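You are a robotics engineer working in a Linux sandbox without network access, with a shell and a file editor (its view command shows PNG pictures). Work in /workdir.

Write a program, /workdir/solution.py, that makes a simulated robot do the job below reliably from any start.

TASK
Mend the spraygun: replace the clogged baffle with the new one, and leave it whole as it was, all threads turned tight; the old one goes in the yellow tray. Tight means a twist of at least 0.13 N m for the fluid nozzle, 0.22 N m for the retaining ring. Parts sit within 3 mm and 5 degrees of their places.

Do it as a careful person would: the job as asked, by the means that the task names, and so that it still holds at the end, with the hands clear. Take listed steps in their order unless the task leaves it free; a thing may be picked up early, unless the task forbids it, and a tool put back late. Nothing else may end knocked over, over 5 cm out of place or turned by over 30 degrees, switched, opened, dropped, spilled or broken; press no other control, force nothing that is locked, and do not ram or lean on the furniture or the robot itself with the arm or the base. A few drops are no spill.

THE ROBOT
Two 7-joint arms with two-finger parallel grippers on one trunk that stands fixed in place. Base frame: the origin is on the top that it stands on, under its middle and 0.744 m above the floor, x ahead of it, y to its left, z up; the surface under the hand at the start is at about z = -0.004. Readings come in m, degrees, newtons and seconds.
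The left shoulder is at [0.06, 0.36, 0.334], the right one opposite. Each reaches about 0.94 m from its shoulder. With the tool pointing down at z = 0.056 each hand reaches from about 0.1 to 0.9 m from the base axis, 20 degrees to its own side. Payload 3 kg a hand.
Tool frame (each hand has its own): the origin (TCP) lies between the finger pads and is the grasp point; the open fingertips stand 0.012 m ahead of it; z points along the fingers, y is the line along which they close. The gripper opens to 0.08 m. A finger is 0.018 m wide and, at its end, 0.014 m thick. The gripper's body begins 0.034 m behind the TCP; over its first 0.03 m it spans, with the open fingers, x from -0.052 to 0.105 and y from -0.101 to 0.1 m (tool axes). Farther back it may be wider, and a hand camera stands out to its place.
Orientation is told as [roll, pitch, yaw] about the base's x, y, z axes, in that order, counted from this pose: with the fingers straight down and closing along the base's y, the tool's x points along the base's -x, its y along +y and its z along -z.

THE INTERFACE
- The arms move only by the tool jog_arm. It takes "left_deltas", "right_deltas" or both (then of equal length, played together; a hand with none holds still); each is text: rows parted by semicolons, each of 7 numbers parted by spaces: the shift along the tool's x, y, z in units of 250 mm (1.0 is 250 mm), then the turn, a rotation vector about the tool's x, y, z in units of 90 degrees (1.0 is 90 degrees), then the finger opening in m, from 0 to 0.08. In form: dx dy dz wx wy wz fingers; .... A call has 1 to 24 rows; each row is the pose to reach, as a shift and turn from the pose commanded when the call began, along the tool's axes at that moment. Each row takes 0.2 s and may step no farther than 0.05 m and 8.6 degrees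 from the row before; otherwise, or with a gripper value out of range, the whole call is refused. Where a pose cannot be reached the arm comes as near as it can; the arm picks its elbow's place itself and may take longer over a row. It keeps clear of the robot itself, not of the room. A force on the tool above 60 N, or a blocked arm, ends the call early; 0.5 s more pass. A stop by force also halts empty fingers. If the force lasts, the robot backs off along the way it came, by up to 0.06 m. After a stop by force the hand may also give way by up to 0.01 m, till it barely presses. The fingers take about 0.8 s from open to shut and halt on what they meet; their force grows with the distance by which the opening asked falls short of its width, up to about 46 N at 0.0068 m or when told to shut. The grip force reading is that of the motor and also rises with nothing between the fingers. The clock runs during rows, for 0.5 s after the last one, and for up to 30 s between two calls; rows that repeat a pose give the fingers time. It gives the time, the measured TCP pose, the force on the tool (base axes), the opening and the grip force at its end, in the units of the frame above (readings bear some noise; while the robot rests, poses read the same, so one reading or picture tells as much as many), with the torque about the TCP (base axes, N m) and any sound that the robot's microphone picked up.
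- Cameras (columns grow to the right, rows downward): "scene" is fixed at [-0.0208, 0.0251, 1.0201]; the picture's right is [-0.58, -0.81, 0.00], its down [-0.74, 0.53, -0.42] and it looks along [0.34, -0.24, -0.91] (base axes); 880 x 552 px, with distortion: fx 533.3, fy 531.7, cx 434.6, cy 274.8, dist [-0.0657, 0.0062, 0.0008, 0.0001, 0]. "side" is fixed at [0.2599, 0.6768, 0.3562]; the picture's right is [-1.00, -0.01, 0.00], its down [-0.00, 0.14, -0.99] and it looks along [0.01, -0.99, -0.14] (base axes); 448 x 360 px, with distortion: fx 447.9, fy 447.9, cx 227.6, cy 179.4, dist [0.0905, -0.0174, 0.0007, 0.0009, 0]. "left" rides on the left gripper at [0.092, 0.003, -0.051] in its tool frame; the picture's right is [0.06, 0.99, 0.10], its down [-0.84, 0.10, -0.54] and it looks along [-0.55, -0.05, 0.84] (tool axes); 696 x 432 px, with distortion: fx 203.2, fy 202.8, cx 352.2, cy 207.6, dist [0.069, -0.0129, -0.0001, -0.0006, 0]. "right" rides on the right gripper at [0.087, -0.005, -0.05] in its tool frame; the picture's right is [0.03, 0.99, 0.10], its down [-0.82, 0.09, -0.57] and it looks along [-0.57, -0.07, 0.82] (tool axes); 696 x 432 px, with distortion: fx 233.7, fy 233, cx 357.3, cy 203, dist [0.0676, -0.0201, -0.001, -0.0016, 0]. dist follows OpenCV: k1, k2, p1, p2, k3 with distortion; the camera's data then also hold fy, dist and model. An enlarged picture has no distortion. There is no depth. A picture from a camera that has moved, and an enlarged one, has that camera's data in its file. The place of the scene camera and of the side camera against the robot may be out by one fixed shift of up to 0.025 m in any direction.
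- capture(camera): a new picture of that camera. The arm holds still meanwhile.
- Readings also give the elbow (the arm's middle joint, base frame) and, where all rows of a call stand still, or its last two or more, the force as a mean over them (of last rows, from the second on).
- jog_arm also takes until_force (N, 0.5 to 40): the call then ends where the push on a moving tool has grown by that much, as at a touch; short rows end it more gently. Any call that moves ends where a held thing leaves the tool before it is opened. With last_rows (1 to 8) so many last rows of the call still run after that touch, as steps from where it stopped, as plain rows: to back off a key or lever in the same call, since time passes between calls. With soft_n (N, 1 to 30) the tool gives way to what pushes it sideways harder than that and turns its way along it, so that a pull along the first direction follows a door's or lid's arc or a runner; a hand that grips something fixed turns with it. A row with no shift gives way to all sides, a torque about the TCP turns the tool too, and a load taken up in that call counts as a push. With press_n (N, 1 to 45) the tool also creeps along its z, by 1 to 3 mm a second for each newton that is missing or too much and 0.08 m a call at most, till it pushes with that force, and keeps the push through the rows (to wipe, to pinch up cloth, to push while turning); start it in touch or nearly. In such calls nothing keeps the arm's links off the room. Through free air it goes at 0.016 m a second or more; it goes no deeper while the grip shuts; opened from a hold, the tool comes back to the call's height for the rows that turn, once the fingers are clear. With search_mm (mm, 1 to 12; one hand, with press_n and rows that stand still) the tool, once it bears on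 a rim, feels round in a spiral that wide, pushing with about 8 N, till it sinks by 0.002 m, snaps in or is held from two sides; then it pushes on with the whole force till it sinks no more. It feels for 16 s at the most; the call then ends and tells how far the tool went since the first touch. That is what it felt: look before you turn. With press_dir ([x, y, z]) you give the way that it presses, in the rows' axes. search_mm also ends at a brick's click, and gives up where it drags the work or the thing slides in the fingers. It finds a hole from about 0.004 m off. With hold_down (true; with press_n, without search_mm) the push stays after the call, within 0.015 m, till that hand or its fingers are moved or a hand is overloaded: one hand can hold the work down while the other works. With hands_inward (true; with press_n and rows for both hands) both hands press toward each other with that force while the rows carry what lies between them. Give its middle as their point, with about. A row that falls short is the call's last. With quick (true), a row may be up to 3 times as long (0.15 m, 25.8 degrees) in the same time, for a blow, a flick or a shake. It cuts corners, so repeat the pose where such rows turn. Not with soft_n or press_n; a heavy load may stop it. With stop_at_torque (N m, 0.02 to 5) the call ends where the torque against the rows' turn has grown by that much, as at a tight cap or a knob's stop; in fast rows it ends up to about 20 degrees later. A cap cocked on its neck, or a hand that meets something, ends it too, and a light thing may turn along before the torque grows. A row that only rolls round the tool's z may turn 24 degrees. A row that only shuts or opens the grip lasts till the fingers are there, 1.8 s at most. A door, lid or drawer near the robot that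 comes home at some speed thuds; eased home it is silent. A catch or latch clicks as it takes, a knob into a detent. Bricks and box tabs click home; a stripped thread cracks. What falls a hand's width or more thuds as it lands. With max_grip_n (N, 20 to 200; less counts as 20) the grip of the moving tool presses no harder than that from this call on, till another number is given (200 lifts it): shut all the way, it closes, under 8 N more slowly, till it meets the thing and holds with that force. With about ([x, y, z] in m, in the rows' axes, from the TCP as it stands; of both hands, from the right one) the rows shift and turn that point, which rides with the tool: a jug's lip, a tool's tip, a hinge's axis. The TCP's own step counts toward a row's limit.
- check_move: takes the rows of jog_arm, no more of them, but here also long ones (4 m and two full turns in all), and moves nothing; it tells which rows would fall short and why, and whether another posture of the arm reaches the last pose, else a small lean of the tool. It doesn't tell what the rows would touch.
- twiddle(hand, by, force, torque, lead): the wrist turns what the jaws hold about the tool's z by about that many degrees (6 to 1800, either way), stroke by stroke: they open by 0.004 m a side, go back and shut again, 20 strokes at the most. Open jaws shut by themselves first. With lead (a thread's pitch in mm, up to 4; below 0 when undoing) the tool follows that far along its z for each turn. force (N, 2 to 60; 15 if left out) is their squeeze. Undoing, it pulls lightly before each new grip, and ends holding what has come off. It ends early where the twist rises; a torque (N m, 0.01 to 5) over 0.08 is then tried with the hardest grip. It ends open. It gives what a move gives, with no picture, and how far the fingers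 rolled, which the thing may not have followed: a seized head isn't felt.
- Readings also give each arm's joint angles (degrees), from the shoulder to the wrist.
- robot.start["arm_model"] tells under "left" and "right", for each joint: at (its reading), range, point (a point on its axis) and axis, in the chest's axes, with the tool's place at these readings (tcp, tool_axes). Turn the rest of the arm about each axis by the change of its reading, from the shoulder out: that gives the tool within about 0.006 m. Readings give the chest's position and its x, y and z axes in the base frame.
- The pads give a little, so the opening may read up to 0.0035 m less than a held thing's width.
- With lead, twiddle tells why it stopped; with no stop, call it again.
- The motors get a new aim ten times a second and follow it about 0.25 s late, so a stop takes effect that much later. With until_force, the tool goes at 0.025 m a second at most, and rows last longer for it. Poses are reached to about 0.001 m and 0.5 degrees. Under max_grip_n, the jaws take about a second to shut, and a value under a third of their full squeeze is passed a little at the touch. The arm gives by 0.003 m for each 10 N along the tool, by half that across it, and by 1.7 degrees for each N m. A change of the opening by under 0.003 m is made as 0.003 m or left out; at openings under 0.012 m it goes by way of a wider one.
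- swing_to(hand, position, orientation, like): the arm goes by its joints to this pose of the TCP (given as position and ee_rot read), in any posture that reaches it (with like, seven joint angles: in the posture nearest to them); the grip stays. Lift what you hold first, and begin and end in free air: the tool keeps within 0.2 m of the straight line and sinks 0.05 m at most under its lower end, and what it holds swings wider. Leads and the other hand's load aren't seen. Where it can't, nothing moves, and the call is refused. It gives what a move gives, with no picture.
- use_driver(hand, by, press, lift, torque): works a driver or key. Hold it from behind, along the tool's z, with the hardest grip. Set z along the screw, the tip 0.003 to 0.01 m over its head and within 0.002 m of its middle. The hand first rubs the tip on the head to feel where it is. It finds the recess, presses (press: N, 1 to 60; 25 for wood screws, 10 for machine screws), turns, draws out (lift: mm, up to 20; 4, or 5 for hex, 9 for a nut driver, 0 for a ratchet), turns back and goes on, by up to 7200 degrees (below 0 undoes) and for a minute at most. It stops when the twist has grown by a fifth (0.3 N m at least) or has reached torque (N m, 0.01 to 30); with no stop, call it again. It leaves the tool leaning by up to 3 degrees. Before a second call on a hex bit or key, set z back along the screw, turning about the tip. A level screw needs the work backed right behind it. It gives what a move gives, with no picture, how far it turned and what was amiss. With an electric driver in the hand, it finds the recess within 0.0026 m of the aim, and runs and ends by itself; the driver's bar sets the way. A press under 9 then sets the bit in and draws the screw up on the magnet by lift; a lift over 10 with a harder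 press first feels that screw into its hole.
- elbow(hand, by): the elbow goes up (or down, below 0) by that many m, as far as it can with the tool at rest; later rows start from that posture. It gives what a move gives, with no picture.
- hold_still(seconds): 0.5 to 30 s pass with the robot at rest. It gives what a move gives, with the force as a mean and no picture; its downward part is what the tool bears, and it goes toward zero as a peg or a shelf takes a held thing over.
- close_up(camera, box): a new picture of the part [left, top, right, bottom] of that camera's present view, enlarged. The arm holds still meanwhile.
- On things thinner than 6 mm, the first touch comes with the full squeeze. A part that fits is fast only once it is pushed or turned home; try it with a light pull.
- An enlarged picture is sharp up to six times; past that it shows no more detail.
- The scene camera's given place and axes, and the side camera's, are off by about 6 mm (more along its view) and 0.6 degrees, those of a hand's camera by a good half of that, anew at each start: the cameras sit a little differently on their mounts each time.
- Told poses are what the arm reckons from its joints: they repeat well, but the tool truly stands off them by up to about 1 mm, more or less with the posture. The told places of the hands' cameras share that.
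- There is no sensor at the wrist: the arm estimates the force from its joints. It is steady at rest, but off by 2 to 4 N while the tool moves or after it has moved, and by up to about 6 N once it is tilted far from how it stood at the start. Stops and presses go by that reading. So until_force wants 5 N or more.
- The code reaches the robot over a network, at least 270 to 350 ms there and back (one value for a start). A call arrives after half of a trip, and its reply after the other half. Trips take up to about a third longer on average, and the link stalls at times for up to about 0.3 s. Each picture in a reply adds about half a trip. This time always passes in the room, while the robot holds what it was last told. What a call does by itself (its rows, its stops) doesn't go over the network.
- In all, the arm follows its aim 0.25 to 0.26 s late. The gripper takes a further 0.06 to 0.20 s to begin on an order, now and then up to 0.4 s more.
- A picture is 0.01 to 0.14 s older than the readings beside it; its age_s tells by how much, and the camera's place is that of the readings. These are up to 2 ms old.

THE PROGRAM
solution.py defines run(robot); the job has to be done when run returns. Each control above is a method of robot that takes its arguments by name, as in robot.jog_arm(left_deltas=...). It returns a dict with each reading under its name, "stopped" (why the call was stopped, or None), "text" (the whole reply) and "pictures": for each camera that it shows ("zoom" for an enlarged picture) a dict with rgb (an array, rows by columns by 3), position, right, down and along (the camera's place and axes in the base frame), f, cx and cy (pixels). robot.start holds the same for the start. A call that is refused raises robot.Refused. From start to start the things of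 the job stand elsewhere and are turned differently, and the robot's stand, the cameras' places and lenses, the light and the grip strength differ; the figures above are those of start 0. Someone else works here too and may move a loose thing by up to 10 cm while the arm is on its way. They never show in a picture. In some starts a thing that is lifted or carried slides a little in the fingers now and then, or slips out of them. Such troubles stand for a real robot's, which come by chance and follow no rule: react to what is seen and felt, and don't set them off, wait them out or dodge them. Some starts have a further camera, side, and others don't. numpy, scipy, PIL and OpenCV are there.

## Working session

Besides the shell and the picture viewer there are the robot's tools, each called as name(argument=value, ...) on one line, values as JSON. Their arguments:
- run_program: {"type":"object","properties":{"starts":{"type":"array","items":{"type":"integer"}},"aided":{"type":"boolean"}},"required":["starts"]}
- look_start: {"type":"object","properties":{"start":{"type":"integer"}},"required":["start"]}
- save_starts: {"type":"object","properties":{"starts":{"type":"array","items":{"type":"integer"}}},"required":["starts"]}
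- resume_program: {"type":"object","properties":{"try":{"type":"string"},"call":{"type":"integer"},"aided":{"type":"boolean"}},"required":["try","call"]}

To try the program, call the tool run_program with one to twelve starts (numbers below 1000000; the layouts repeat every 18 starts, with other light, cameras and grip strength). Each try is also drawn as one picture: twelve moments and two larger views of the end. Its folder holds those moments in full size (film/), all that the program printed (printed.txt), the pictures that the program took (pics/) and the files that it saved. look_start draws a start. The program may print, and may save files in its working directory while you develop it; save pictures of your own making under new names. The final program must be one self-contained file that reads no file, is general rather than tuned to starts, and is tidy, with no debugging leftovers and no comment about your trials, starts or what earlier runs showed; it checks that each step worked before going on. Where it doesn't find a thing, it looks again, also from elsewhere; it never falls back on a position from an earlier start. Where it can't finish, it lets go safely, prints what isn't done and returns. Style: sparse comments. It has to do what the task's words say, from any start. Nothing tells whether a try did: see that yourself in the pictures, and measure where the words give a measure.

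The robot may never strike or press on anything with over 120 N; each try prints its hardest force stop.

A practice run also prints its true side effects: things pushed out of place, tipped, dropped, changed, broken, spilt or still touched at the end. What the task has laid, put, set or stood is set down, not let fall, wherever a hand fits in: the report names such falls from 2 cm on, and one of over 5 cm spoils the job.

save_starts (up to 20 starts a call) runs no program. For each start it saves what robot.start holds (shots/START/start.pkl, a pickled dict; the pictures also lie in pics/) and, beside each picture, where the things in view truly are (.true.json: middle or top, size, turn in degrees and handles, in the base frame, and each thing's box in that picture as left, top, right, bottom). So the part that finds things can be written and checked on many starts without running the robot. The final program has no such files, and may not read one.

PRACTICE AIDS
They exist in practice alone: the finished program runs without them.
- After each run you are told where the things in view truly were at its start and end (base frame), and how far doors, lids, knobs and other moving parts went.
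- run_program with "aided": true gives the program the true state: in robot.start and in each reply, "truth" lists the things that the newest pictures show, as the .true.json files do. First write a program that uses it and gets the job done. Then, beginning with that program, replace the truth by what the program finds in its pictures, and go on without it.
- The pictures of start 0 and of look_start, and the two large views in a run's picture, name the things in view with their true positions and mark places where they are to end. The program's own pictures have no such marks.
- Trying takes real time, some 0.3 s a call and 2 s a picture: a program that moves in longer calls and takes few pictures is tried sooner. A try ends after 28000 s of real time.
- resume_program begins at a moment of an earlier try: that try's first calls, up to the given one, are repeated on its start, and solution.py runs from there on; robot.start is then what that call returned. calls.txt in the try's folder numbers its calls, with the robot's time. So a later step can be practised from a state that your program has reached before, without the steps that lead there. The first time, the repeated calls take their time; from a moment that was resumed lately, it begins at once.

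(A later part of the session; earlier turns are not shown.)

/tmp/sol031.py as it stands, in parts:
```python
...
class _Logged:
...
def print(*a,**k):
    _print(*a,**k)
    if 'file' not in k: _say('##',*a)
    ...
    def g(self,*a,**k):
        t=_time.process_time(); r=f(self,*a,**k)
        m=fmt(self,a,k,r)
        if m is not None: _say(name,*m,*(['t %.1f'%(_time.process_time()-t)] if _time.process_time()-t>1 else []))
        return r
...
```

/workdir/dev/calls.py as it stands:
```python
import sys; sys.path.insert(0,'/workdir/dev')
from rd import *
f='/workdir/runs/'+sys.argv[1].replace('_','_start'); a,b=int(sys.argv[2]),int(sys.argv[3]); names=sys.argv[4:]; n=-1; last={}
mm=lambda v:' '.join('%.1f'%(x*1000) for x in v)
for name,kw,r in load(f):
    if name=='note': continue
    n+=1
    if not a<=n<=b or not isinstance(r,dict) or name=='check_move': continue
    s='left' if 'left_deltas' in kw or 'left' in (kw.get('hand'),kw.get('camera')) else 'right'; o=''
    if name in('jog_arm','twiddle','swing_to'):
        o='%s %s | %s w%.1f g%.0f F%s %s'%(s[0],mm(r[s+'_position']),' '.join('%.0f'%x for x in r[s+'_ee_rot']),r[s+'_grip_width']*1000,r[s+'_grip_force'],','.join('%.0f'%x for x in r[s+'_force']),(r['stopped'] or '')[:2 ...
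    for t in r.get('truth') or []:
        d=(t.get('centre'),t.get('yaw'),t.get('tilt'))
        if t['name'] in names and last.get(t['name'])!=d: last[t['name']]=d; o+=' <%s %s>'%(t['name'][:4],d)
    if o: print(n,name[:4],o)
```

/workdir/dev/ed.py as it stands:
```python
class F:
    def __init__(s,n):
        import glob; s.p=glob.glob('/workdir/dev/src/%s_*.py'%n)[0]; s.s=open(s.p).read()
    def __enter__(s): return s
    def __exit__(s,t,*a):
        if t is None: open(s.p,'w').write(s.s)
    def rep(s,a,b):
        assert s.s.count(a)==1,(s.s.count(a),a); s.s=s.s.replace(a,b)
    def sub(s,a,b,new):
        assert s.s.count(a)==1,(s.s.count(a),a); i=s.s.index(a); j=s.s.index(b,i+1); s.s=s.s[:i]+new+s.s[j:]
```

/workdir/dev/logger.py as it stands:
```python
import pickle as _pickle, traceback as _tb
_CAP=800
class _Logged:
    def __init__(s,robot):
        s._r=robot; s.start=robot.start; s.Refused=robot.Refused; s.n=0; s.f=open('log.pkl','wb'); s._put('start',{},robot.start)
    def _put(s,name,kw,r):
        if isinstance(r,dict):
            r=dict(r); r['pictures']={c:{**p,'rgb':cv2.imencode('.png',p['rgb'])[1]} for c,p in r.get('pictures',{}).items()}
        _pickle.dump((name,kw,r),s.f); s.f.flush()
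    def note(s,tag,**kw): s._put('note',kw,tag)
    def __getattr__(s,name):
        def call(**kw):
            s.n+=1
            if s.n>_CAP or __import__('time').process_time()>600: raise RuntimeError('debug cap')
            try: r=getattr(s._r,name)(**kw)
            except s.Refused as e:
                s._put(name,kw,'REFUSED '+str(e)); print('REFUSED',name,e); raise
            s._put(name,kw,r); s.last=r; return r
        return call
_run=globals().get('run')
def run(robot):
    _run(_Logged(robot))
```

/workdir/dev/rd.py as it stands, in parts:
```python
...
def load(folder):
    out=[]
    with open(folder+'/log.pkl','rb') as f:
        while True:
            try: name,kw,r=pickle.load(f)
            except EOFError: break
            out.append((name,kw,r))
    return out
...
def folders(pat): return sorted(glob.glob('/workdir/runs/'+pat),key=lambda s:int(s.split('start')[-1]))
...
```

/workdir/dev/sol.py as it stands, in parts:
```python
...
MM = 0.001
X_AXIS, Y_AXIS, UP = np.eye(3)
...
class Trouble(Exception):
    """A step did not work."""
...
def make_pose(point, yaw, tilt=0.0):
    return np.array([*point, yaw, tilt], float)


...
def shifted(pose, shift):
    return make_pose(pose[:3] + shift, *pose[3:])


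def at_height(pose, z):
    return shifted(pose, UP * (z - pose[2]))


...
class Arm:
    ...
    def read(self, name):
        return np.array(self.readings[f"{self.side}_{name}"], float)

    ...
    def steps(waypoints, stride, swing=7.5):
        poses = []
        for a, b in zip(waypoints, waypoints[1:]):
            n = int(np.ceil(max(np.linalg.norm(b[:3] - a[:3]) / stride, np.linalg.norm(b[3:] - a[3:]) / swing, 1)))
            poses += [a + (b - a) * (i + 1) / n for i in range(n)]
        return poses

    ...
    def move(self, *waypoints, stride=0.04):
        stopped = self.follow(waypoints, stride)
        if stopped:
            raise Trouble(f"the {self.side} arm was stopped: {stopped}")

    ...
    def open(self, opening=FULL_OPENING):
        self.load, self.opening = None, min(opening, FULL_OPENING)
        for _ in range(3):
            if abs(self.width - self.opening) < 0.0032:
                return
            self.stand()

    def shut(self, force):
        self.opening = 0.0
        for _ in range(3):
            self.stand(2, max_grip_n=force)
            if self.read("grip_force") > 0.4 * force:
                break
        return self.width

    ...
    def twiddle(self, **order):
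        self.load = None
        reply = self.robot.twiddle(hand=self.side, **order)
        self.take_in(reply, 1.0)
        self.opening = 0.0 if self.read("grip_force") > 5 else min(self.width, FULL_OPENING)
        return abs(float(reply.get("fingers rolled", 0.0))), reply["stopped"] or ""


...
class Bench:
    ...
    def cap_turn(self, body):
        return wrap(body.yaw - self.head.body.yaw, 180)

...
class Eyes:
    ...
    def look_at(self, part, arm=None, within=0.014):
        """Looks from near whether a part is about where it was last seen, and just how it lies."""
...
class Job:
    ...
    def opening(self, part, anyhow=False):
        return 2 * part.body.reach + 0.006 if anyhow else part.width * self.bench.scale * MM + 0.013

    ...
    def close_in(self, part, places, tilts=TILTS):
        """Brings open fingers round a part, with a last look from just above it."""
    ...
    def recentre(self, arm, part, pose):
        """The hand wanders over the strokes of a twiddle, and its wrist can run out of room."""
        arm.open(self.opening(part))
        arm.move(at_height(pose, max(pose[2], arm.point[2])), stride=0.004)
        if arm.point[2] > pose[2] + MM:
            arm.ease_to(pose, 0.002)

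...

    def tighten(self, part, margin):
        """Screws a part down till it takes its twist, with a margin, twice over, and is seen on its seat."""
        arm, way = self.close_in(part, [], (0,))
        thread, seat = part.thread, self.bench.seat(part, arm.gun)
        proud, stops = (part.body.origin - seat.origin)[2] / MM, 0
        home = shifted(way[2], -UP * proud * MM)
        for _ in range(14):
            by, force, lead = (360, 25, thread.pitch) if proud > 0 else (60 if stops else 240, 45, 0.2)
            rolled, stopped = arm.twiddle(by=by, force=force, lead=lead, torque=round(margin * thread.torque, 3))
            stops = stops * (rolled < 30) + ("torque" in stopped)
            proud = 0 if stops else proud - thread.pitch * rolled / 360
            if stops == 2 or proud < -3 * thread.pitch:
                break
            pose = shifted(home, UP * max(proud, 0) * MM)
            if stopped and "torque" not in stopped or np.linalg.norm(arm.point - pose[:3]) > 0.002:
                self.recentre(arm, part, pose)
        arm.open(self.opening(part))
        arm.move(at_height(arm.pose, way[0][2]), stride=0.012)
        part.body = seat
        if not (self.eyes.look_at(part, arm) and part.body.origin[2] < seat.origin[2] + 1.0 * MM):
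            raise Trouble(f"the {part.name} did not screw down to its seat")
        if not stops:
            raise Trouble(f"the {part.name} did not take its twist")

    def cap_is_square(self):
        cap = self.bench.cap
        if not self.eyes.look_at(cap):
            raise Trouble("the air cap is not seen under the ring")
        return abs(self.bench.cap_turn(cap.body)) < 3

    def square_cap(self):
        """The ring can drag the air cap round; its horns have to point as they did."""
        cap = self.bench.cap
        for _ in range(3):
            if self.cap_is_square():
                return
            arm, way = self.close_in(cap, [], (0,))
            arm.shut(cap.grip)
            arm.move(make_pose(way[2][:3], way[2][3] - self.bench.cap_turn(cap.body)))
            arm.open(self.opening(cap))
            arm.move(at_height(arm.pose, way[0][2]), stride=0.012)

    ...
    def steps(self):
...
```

```bash
cd /workdir && cat > /tmp/t12.py <<'E'
import glob,numpy as np,cv2,pickle
W=lambda a:(a+180)%360-180
im=np.full((1200,1600,3),255,np.uint8)
for i,f in enumerate(sorted(glob.glob('/workdir/runs/038_*'))):
    o=pickle.load(open(f+'/curve.pkl','rb'))
    for j,(k,D) in enumerate(o.items()):
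        ox,oy=(i%4)*400+150,(i//4+2*j)*300+200; sc=150 if j==0 else 300
        O,M=np.array(D['open']),np.array(D['shut']); y0=O[0,3]
        for y in(-.25,0,.25,.5,1): cv2.line(im,(ox-140,oy-int(y*sc)),(ox+220,oy-int(y*sc)),(200,200,200))
        cv2.line(im,(ox,oy-190),(ox,oy+90),(200,200,200)); b=O[:,2].mean()
        for Q,c in((O,(0,160,0)),(M[:20],(255,0,0)),(M[20:71],(0,0,255)),(M[70:],(0,0,0))):
            cv2.polylines(im,[np.c_[ox-Q[:,1]*2.3,oy-(Q[:,2]-b)*sc].astype(np.int32)],False,c,1,cv2.LINE_AA)
        cv2.putText(im,f[-3:]+k[-6:]+' g%d'%M[5,4],(ox-140,oy-150),0,.6,0)
        print(f[-3:],k[-6:],'g%d'%M[5,4],'true at',[(int(-M[n,0]),int(-W(M[n,3]-y0))) for n in (20,40,45,50,55,60,70,80,120)])
        print('     ',' | '.join('%.2f: %d '%(r[0],-W(r[1]-y0))+' '.join('%d%s>%d'%(a,'T' if 'twist' in s else '?'*bool(s),-W(y-y0)) for a,s,y in r[2:]) for r in D['tw']))
cv2.imwrite('/workdir/pics/g.png',im)
E
python3 /tmp/t12.py; grep -h "crack\|sound" runs/038_*/debug.txt | head
```

```text
115 g ring g60 true at [(-60, -61), (0, -2), (15, 0), (30, 0), (45, 0), (60, 0), (90, 0), (60, -31), (-60, -151)]
      0.35: 109 240>-12 2T>-1 1T>-1 | 0.35: -102 102T>-1 15T>-2 1T>-1 | 0.50: -102 109T>-1 1T>-1 1T>-1 | 0.70: -101 126T>0 6T>-5 10T>0
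115 nozzle g59 true at [(-60, -60), (0, 1), (15, 16), (30, 32), (45, 48), (60, 64), (90, 95), (60, 66), (-60, -52)]
      0.20: -156 240>85 60>145 60>-154 | 0.20: 106 240>-16 32T>20 2T>22 | 0.30: -78 240>28 12T>28 60>29 | 0.45: -68 240>29 60>30 60>31
127 g ring g36 true at [(-60, -60), (0, 0), (15, 0), (30, 0), (45, 0), (60, 0), (90, 0), (60, -30), (-60, -151)]
      0.35: 109 240>-11 1T>0 2T>-1 | 0.35: -100 87T>0 1T>-2 2T>-2 | 0.50: -102 94T>0 2T>0 2T>-2 | 0.70: -103 101T>0 1T>-2 7T>-3
127 nozzle g36 true at [(-60, -60), (0, -2), (15, 9), (30, 17), (45, 19), (60, 20), (90, 23), (60, 15), (-60, -104)]
      0.20: 156 202T>9 1T>10 2T>12 | 0.20: -87 87T>9 1T>13 0T>13 | 0.30: -86 87T>13 2T>19 2T>19 | 0.45: -84 110T>21 60>22 60>24
128 g ring g33 true at [(-60, -60), (0, -2), (15, 0), (30, 0), (45, 0), (60, 0), (90, 0), (60, -30), (-60, -152)]
      0.35: 106 240>-13 11T>-3 2T>-1 | 0.35: -100 92T>-1 7T>-1 1T>-1 | 0.50: -101 110T>-2 17T>-1 2T>-3 | 0.70: -103 134T>-3 34T>-2 42T>-2
128 nozzle g34 true at [(-60, -60), (0, 1), (15, 16), (30, 31), (45, 47), (60, 62), (90, 92), (60, 62), (-60, -57)]
      0.20: -159 240>81 60>141 60>-158 | 0.20: 101 108T>-120 42T>-116 2T>-116 | 0.30: 155 150T>-117 60>-114 60>-112 | 0.45: -137 240>-112 60>-110 60>-108
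130 g ring g57 true at [(-60, -60), (0, 0), (15, 0), (30, 0), (45, 0), (60, 0), (90, 0), (60, -30), (-60, -142)]
      0.35: 118 203T>-2 1T>-2 1T>-2 | 0.35: -103 87T>-2 1T>0 1T>-2 | 0.50: -102 120T>-1 1T>0 1T>-1 | 0.70: -101 128T>0 1T>-2 21T>-1
130 nozzle g58 true at [(-60, -62), (0, -2), (15, 13), (30, 28), (45, 42), (60, 58), (90, 88), (60, 58), (-60, -63)]
      0.20: -155 240>83 60>143 60>-157 | 0.20: 103 203T>-33 0T>-33 60>-30 | 0.30: -124 101T>-36 1T>-33 60>-30 | 0.45: -125 240>-28 60>-27 60>-25
134 g ring g33 true at [(-60, -60), (0, 0), (15, 0), (30, 0), (45, 0), (60, 0), (90, 0), (60, -30), (-60, -149)]
      0.35: 110 240>-12 2T>-2 2T>-1 | 0.35: -101 90T>0 1T>-2 2T>-2 | 0.50: -102 96T>-1 1T>-1 2T>-2 | 0.70: -102 114T>-1 2T>-2 8T>-3
134 nozzle g32 true at [(-60, -60), (0, 0), (15, 15), (30, 30), (45, 45), (60, 60), (90, 90), (60, 60), (-60, -60)]
      0.20: -160 240>80 21T>110 2T>113 | 0.20: 13 90T>109 1T>116 1T>117 | 0.30: 14 90T>112 1T>111 2T>108 | 0.45: 8 114T>121 60>124 60>127
137 g ring g39 true at [(-60, -59), (0, -4), (15, 0), (30, 0), (45, 0), (60, 0), (90, 0), (60, -30), (-60, -149)]
      0.35: 110 240>-12 2T>0 1T>0 | 0.35: -100 86T>0 1T>0 0T>0 | 0.50: -101 114T>0 1T>0 1T>0 | 0.70: -100 108T>0 0T>0 28T>0
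137 nozzle g39 true at [(-60, -59), (0, 1), (15, 17), (30, 32), (45, 46), (60, 62), (90, 92), (60, 62), (-60, -58)]
      0.20: -158 240>82 60>142 60>-158 | 0.20: 102 183T>-71 60>-70 60>-69 | 0.30: -94 240>-68 60>-68 60>-67 | 0.45: -68 240>-66 60>-66 60>-65
144 g ring g53 true at [(-60, -61), (0, -1), (15, 0), (30, 0), (45, 0), (60, 0), (90, 0), (60, -30), (-60, -150)]
      0.35: 109 240>-11 11T>0 1T>-1 | 0.35: -101 86T>0 1T>-2 1T>-1 | 0.50: -101 87T>0 1T>-2 2T>0 | 0.70: -101 93T>-2 8T>-1 2T>-2
144 nozzle g54 true at [(-60, -59), (0, 1), (15, 17), (30, 32), (45, 47), (60, 62), (90, 92), (60, 62), (-60, -56)]
      0.20: -157 240>84 60>144 60>-156 | 0.20: 104 86T>-139 1T>-130 1T>-127 | 0.30: 132 86T>-128 2T>-128 1T>-127 | 0.45: 132 90?>-123 60>-120 60>-117
149 g ring g45 true at [(-60, -57), (0, 0), (15, 0), (30, 0), (45, 0), (60, 0), (90, 0), (60, -28), (-60, -147)]
      0.35: 112 240>-8 9T>-1 2T>-1 | 0.35: -99 92T>-1 2T>-5 8T>-1 | 0.50: -99 132T>-1 8T>-4 11T>-1 | 0.70: -99 132T>-1 29T>0 28T>-2
149 nozzle g46 true at [(-60, -59), (0, 1), (15, 17), (30, 32), (45, 48), (60, 63), (90, 93), (60, 63), (-60, -57)]
      0.20: -157 240>83 60>143 60>-157 | 0.20: 104 111T>-147 15T>-145 0T>-145 | 0.30: 129 240>-141 60>-139 60>-135 | 0.45: 180 240>-141 60>-139 60>-137
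```

View /workdir/pics/g.png

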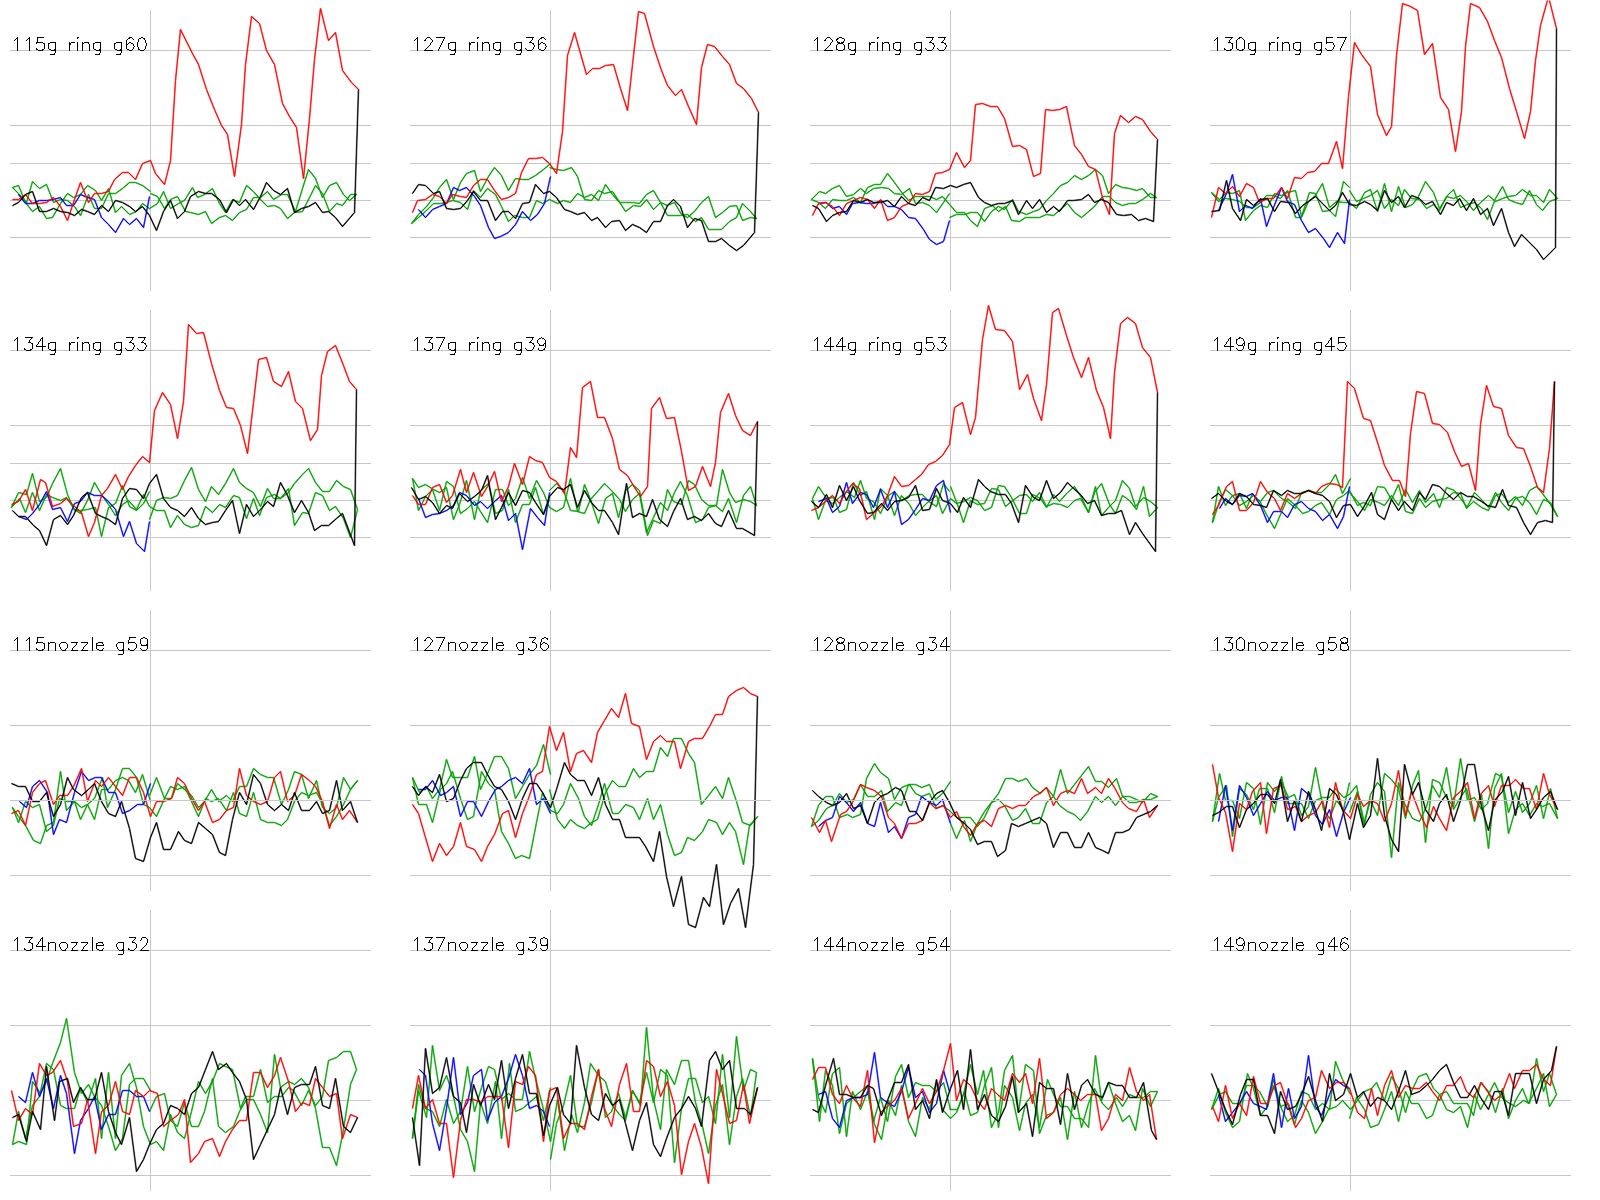

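```bash
cd /workdir/dev
python3 - <<'E'
from ed import F
with F('a') as f:
    f.rep('''def at_height(pose, z):''','''def yawed(pose, degrees):
    return make_pose(pose[:3], pose[3] + degrees, pose[4])


def at_height(pose, z):''')
with F('g') as f:
    f.rep("arm.move(make_pose(way[2][:3], way[2][3] - self.bench.cap_turn(cap.body)))","arm.move(yawed(way[2], -self.bench.cap_turn(cap.body)))")
    f.sub("    def tighten(","    def cap_is_square(",'''    def firm_up(self, arm, part, pose):
        """A last slow stroke with the hardest grip, till the twist is ample; a new grip could turn the part back."""
        strokes = ([yawed(pose, first), yawed(pose, last)] for first, last in ((30, -26), (56, 0), (0, -56), (14, -14)))
        for stroke in islice(filter(arm.can_follow, strokes), 1):
            self.recentre(arm, part, stroke[0])
            idle, twists = 5, []
            for step in arm.steps(stroke, 1.0, 2.01):
                if len(twists) == idle:
                    arm.shut(200)
                arm.move(step)
                twists.append(arm.read("moment")[2])
                if len(twists) > idle + 1 and np.mean(twists[-2:]) - np.mean(twists[:idle]) > part.thread.torque + 0.27:
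                    break

    def tighten(self, part, margin):
        """Screws a part down till it has taken its twist, with a margin, and is seen on its seat."""
        arm, way = self.close_in(part, [], (0,))
        thread, seat = part.thread, self.bench.seat(part, arm.gun)
        proud, stops = (part.body.origin - seat.origin)[2] / MM, 0
        home = shifted(way[2], -UP * proud * MM)
        for _ in range(14):
            by, force, lead = (360, 25, thread.pitch) if proud > 0 else (120 if stops else 240, 45, 0.2)
            rolled, stopped = arm.twiddle(by=by, force=force, lead=lead, torque=round(margin * thread.torque, 3))
            stops += "torque" in stopped
            proud = 0 if "torque" in stopped else proud - thread.pitch * rolled / 360
            if stops == 2 or proud < -3 * thread.pitch:
                break
            pose = shifted(home, UP * max(proud, 0) * MM)
            if stopped and "torque" not in stopped or np.linalg.norm(arm.point - pose[:3]) > 0.002:
                self.recentre(arm, part, pose)
        self.firm_up(arm, part, home)
        arm.open(self.opening(part))
        arm.move(at_height(arm.pose, way[0][2]), stride=0.012)
        part.body = seat
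        if not (self.eyes.look_at(part, arm) and part.body.origin[2] < seat.origin[2] + 1.0 * MM):
            raise Trouble(f"the {part.name} did not screw down to its seat")
        if not stops:
            raise Trouble(f"the {part.name} did not take its twist")

''')
with F('d') as f:
    f.rep('''if self.read("grip_force") > 0.4 * force:''','''if self.read("grip_force") > min(0.4 * force, 25):''')
E
cd /workdir; python3 dev/calls.py 037_114 238 256 | cut -c1-160; sed -n '/^\[241\]/,/^\[275\]/p' runs/037_start114/debug.txt | cut -c1-190; cat > /tmp/t13.py <<'E'
import sys; sys.path.insert(0,'/workdir/dev')
from rd import *
for pat in sys.argv[1:]:
 for f in folders(pat):
    last={}; i=-1; out=[]
    for name,kw,r in load(f):
        if name=='note': continue
        i+=1
        if not isinstance(r,dict): continue
        for t in r.get('truth') or []:
            k=t['name']+str('top' in t)
            if t['name'] in('yellow tray','leaflet','cleaner tin'):
                c=np.array(t.get('centre') or t['top'])
                if k in last and np.abs(c-last[k]).max()>.0015: out.append((i,name,k,(c-last[k]).round(3))); last[k]=c
                last.setdefault(k,c)
    if out: print(f[-12:],out)
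E
python3 /tmp/t13.py '035_*' '037_*'
```

```text
238 jog_ r 155.7 221.1 11.3 | 0 -10 90 w26.8 g21 F-0,1,2 stopped in row 7 (righ
239 jog_ r 156.0 219.9 11.4 | 0 -10 90 w39.8 g0 F-1,1,0 
240 jog_ r 156.1 211.6 76.4 | -0 -10 90 w39.8 g0 F-1,1,-1 
243 jog_ r 306.1 -198.3 124.4 | -0 -20 62 w39.8 g0 F-1,2,0 
244 jog_ r 306.1 -198.6 124.4 | -0 -20 62 w51.7 g0 F0,2,0 
246 jog_ r 306.0 -198.6 124.4 | -0 -20 62 w31.9 g0 F0,2,0 
252 jog_ r 289.7 -177.9 83.4 | 0 -10 75 w31.9 g0 F-0,0,-0 
254 jog_ r 290.7 -177.9 84.3 | 0 -10 75 w31.9 g0 F-1,1,-0 
255 jog_ r 291.9 -170.2 35.4 | -0 -10 75 w31.9 g0 F2,1,-0 
256 jog_ r 292.1 -170.3 19.5 | -0 -10 75 w31.9 g0 F-1,2,-0 
[241] sight_loose baffle sup 0.70 o [156.2 221.3  -5. ] d [ 0.6 -0.9 -0.1] lean 0.6 yaw 24.9 s 1.112 rng 0.15 n 27 t 0.4
[241] ## done: put the clogged baffle in the tray
[243] ## the right arm was stopped: the pose is out of reach; trying again
[245] sight_loose nozzle sup 0.45 o [ 292.6 -168.6   -6.9] d [0.2 2.7 0.2] lean 0.2 yaw 24.4 s 1.112 rng 0.18 n 75 t 0.7
[248] can_follow right [156.5 220.9  22.6 120.   -9.8] 10 row 7: the arm would meet the other arm; short by 0.026 m and 6.0 degrees; anoth
[249] can_follow right [156.5 220.9  22.6 120.   -9.8] 10 row 8: the arm would meet the other arm; short by 0.122 m and 19.0 degrees; anot
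[252] reach_for fluid nozzle right 19 0.0 [ 292.5 -169.2   18.9   75.   -10. ] [ 37.7  -1.3  14.8 171.   73.3   4.2 -95.2] t 2.5
[253] sight_loose nozzle sup 0.44 o [ 292.4 -169.5   -6.9] d [0.1 1.8 0.2] lean 0.2 yaw 14.8 s 1.112 rng 0.15 n 75 t 0.7
[258] shut right w 18.1 34.5 [ 292.  -170.2   19.4]
[260] sight_in_hand nozzle sup 0.50 o [ 4.4 -0.7 25.1] d [ 0.6 -0.7 -0.9] lean -10.3 yaw -128.8 s 1.112 rng 0.10 n 21 t 0.4
[260] look_in_hand => o [ 3.9 -0.5 25.4] lean -10.2
[263] carry InRest 5 [156.2 220.5  22.6 120.  -10.2]
[264] sight_loose baffle sup 0.70 o [155.3 221.1  -4.9] d [-1.  -0.3 -0. ] lean 0.4 yaw 24.8 s 1.112 rng 0.16 n 27 t 0.4
[265] sight_in_hand nozzle sup 0.51 o [ 4.2  0.  25. ] d [ 0.3  0.6 -0.4] lean -10.1 yaw -129.3 s 1.112 rng 0.10 n 21 t 0.4
[265] look_in_hand => o [ 3.9 -0.  25.3] lean -10.2
[269] feel right TOUCH [-0.2  0.1  7.1] [-1.5  1.   1.5]
[269] lower InRest True off [-0.2  0.1  0.1] [155.7 220.5  22.5 120.  -10.2]
[272] sight_loose nozzle sup 0.56 o [155.5 220.8  -2.8] d [ 0.2 -0.2  0.3] lean 0.2 yaw 8.7 s 1.112 rng 0.15 n 75 t 0.9
[275] sight_loose baffle sup 0.09 o [ 295.2 -141.     4.9] d [ 2.9 30.2 13.8] lean 89.9 yaw 179.4 s 1.112 rng 0.17 n 27 t 0.4
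037_start136 [(227, 'jog_arm', 'yellow trayTrue', array([0.   , 0.002, 0.   ])), (227, 'jog_arm', 'yellow trayFalse', array([0.   , 0.002, 0.   ]))]
```

```bash
cd /workdir && wc -l dev/src/*.py && cat dev/build.py
```

```text
   166 dev/src/a_geometry.py
   229 dev/src/b_shapes.py
   139 dev/src/c_fitting.py
   422 dev/src/d_arm.py
   240 dev/src/e_bench.py
   238 dev/src/f_hands.py
   828 dev/src/g_job.py
  2262 total
import glob,sys
src=''.join(open(f).read() for f in sorted(glob.glob('/workdir/dev/src/*.py'))).rstrip()+'\n'
open('/workdir/dev/sol.py','w').write(src)
if len(sys.argv)>1:
    extra='' if sys.argv[1]=='final' else '\n\n'+open('/workdir/dev/logger.py').read()+''.join('\n\n'+open(f).read() for f in sys.argv[1:] if f!='log')
    open('/workdir/solution.py','w').write(src+extra)
print(len(src.splitlines()),'lines')
```

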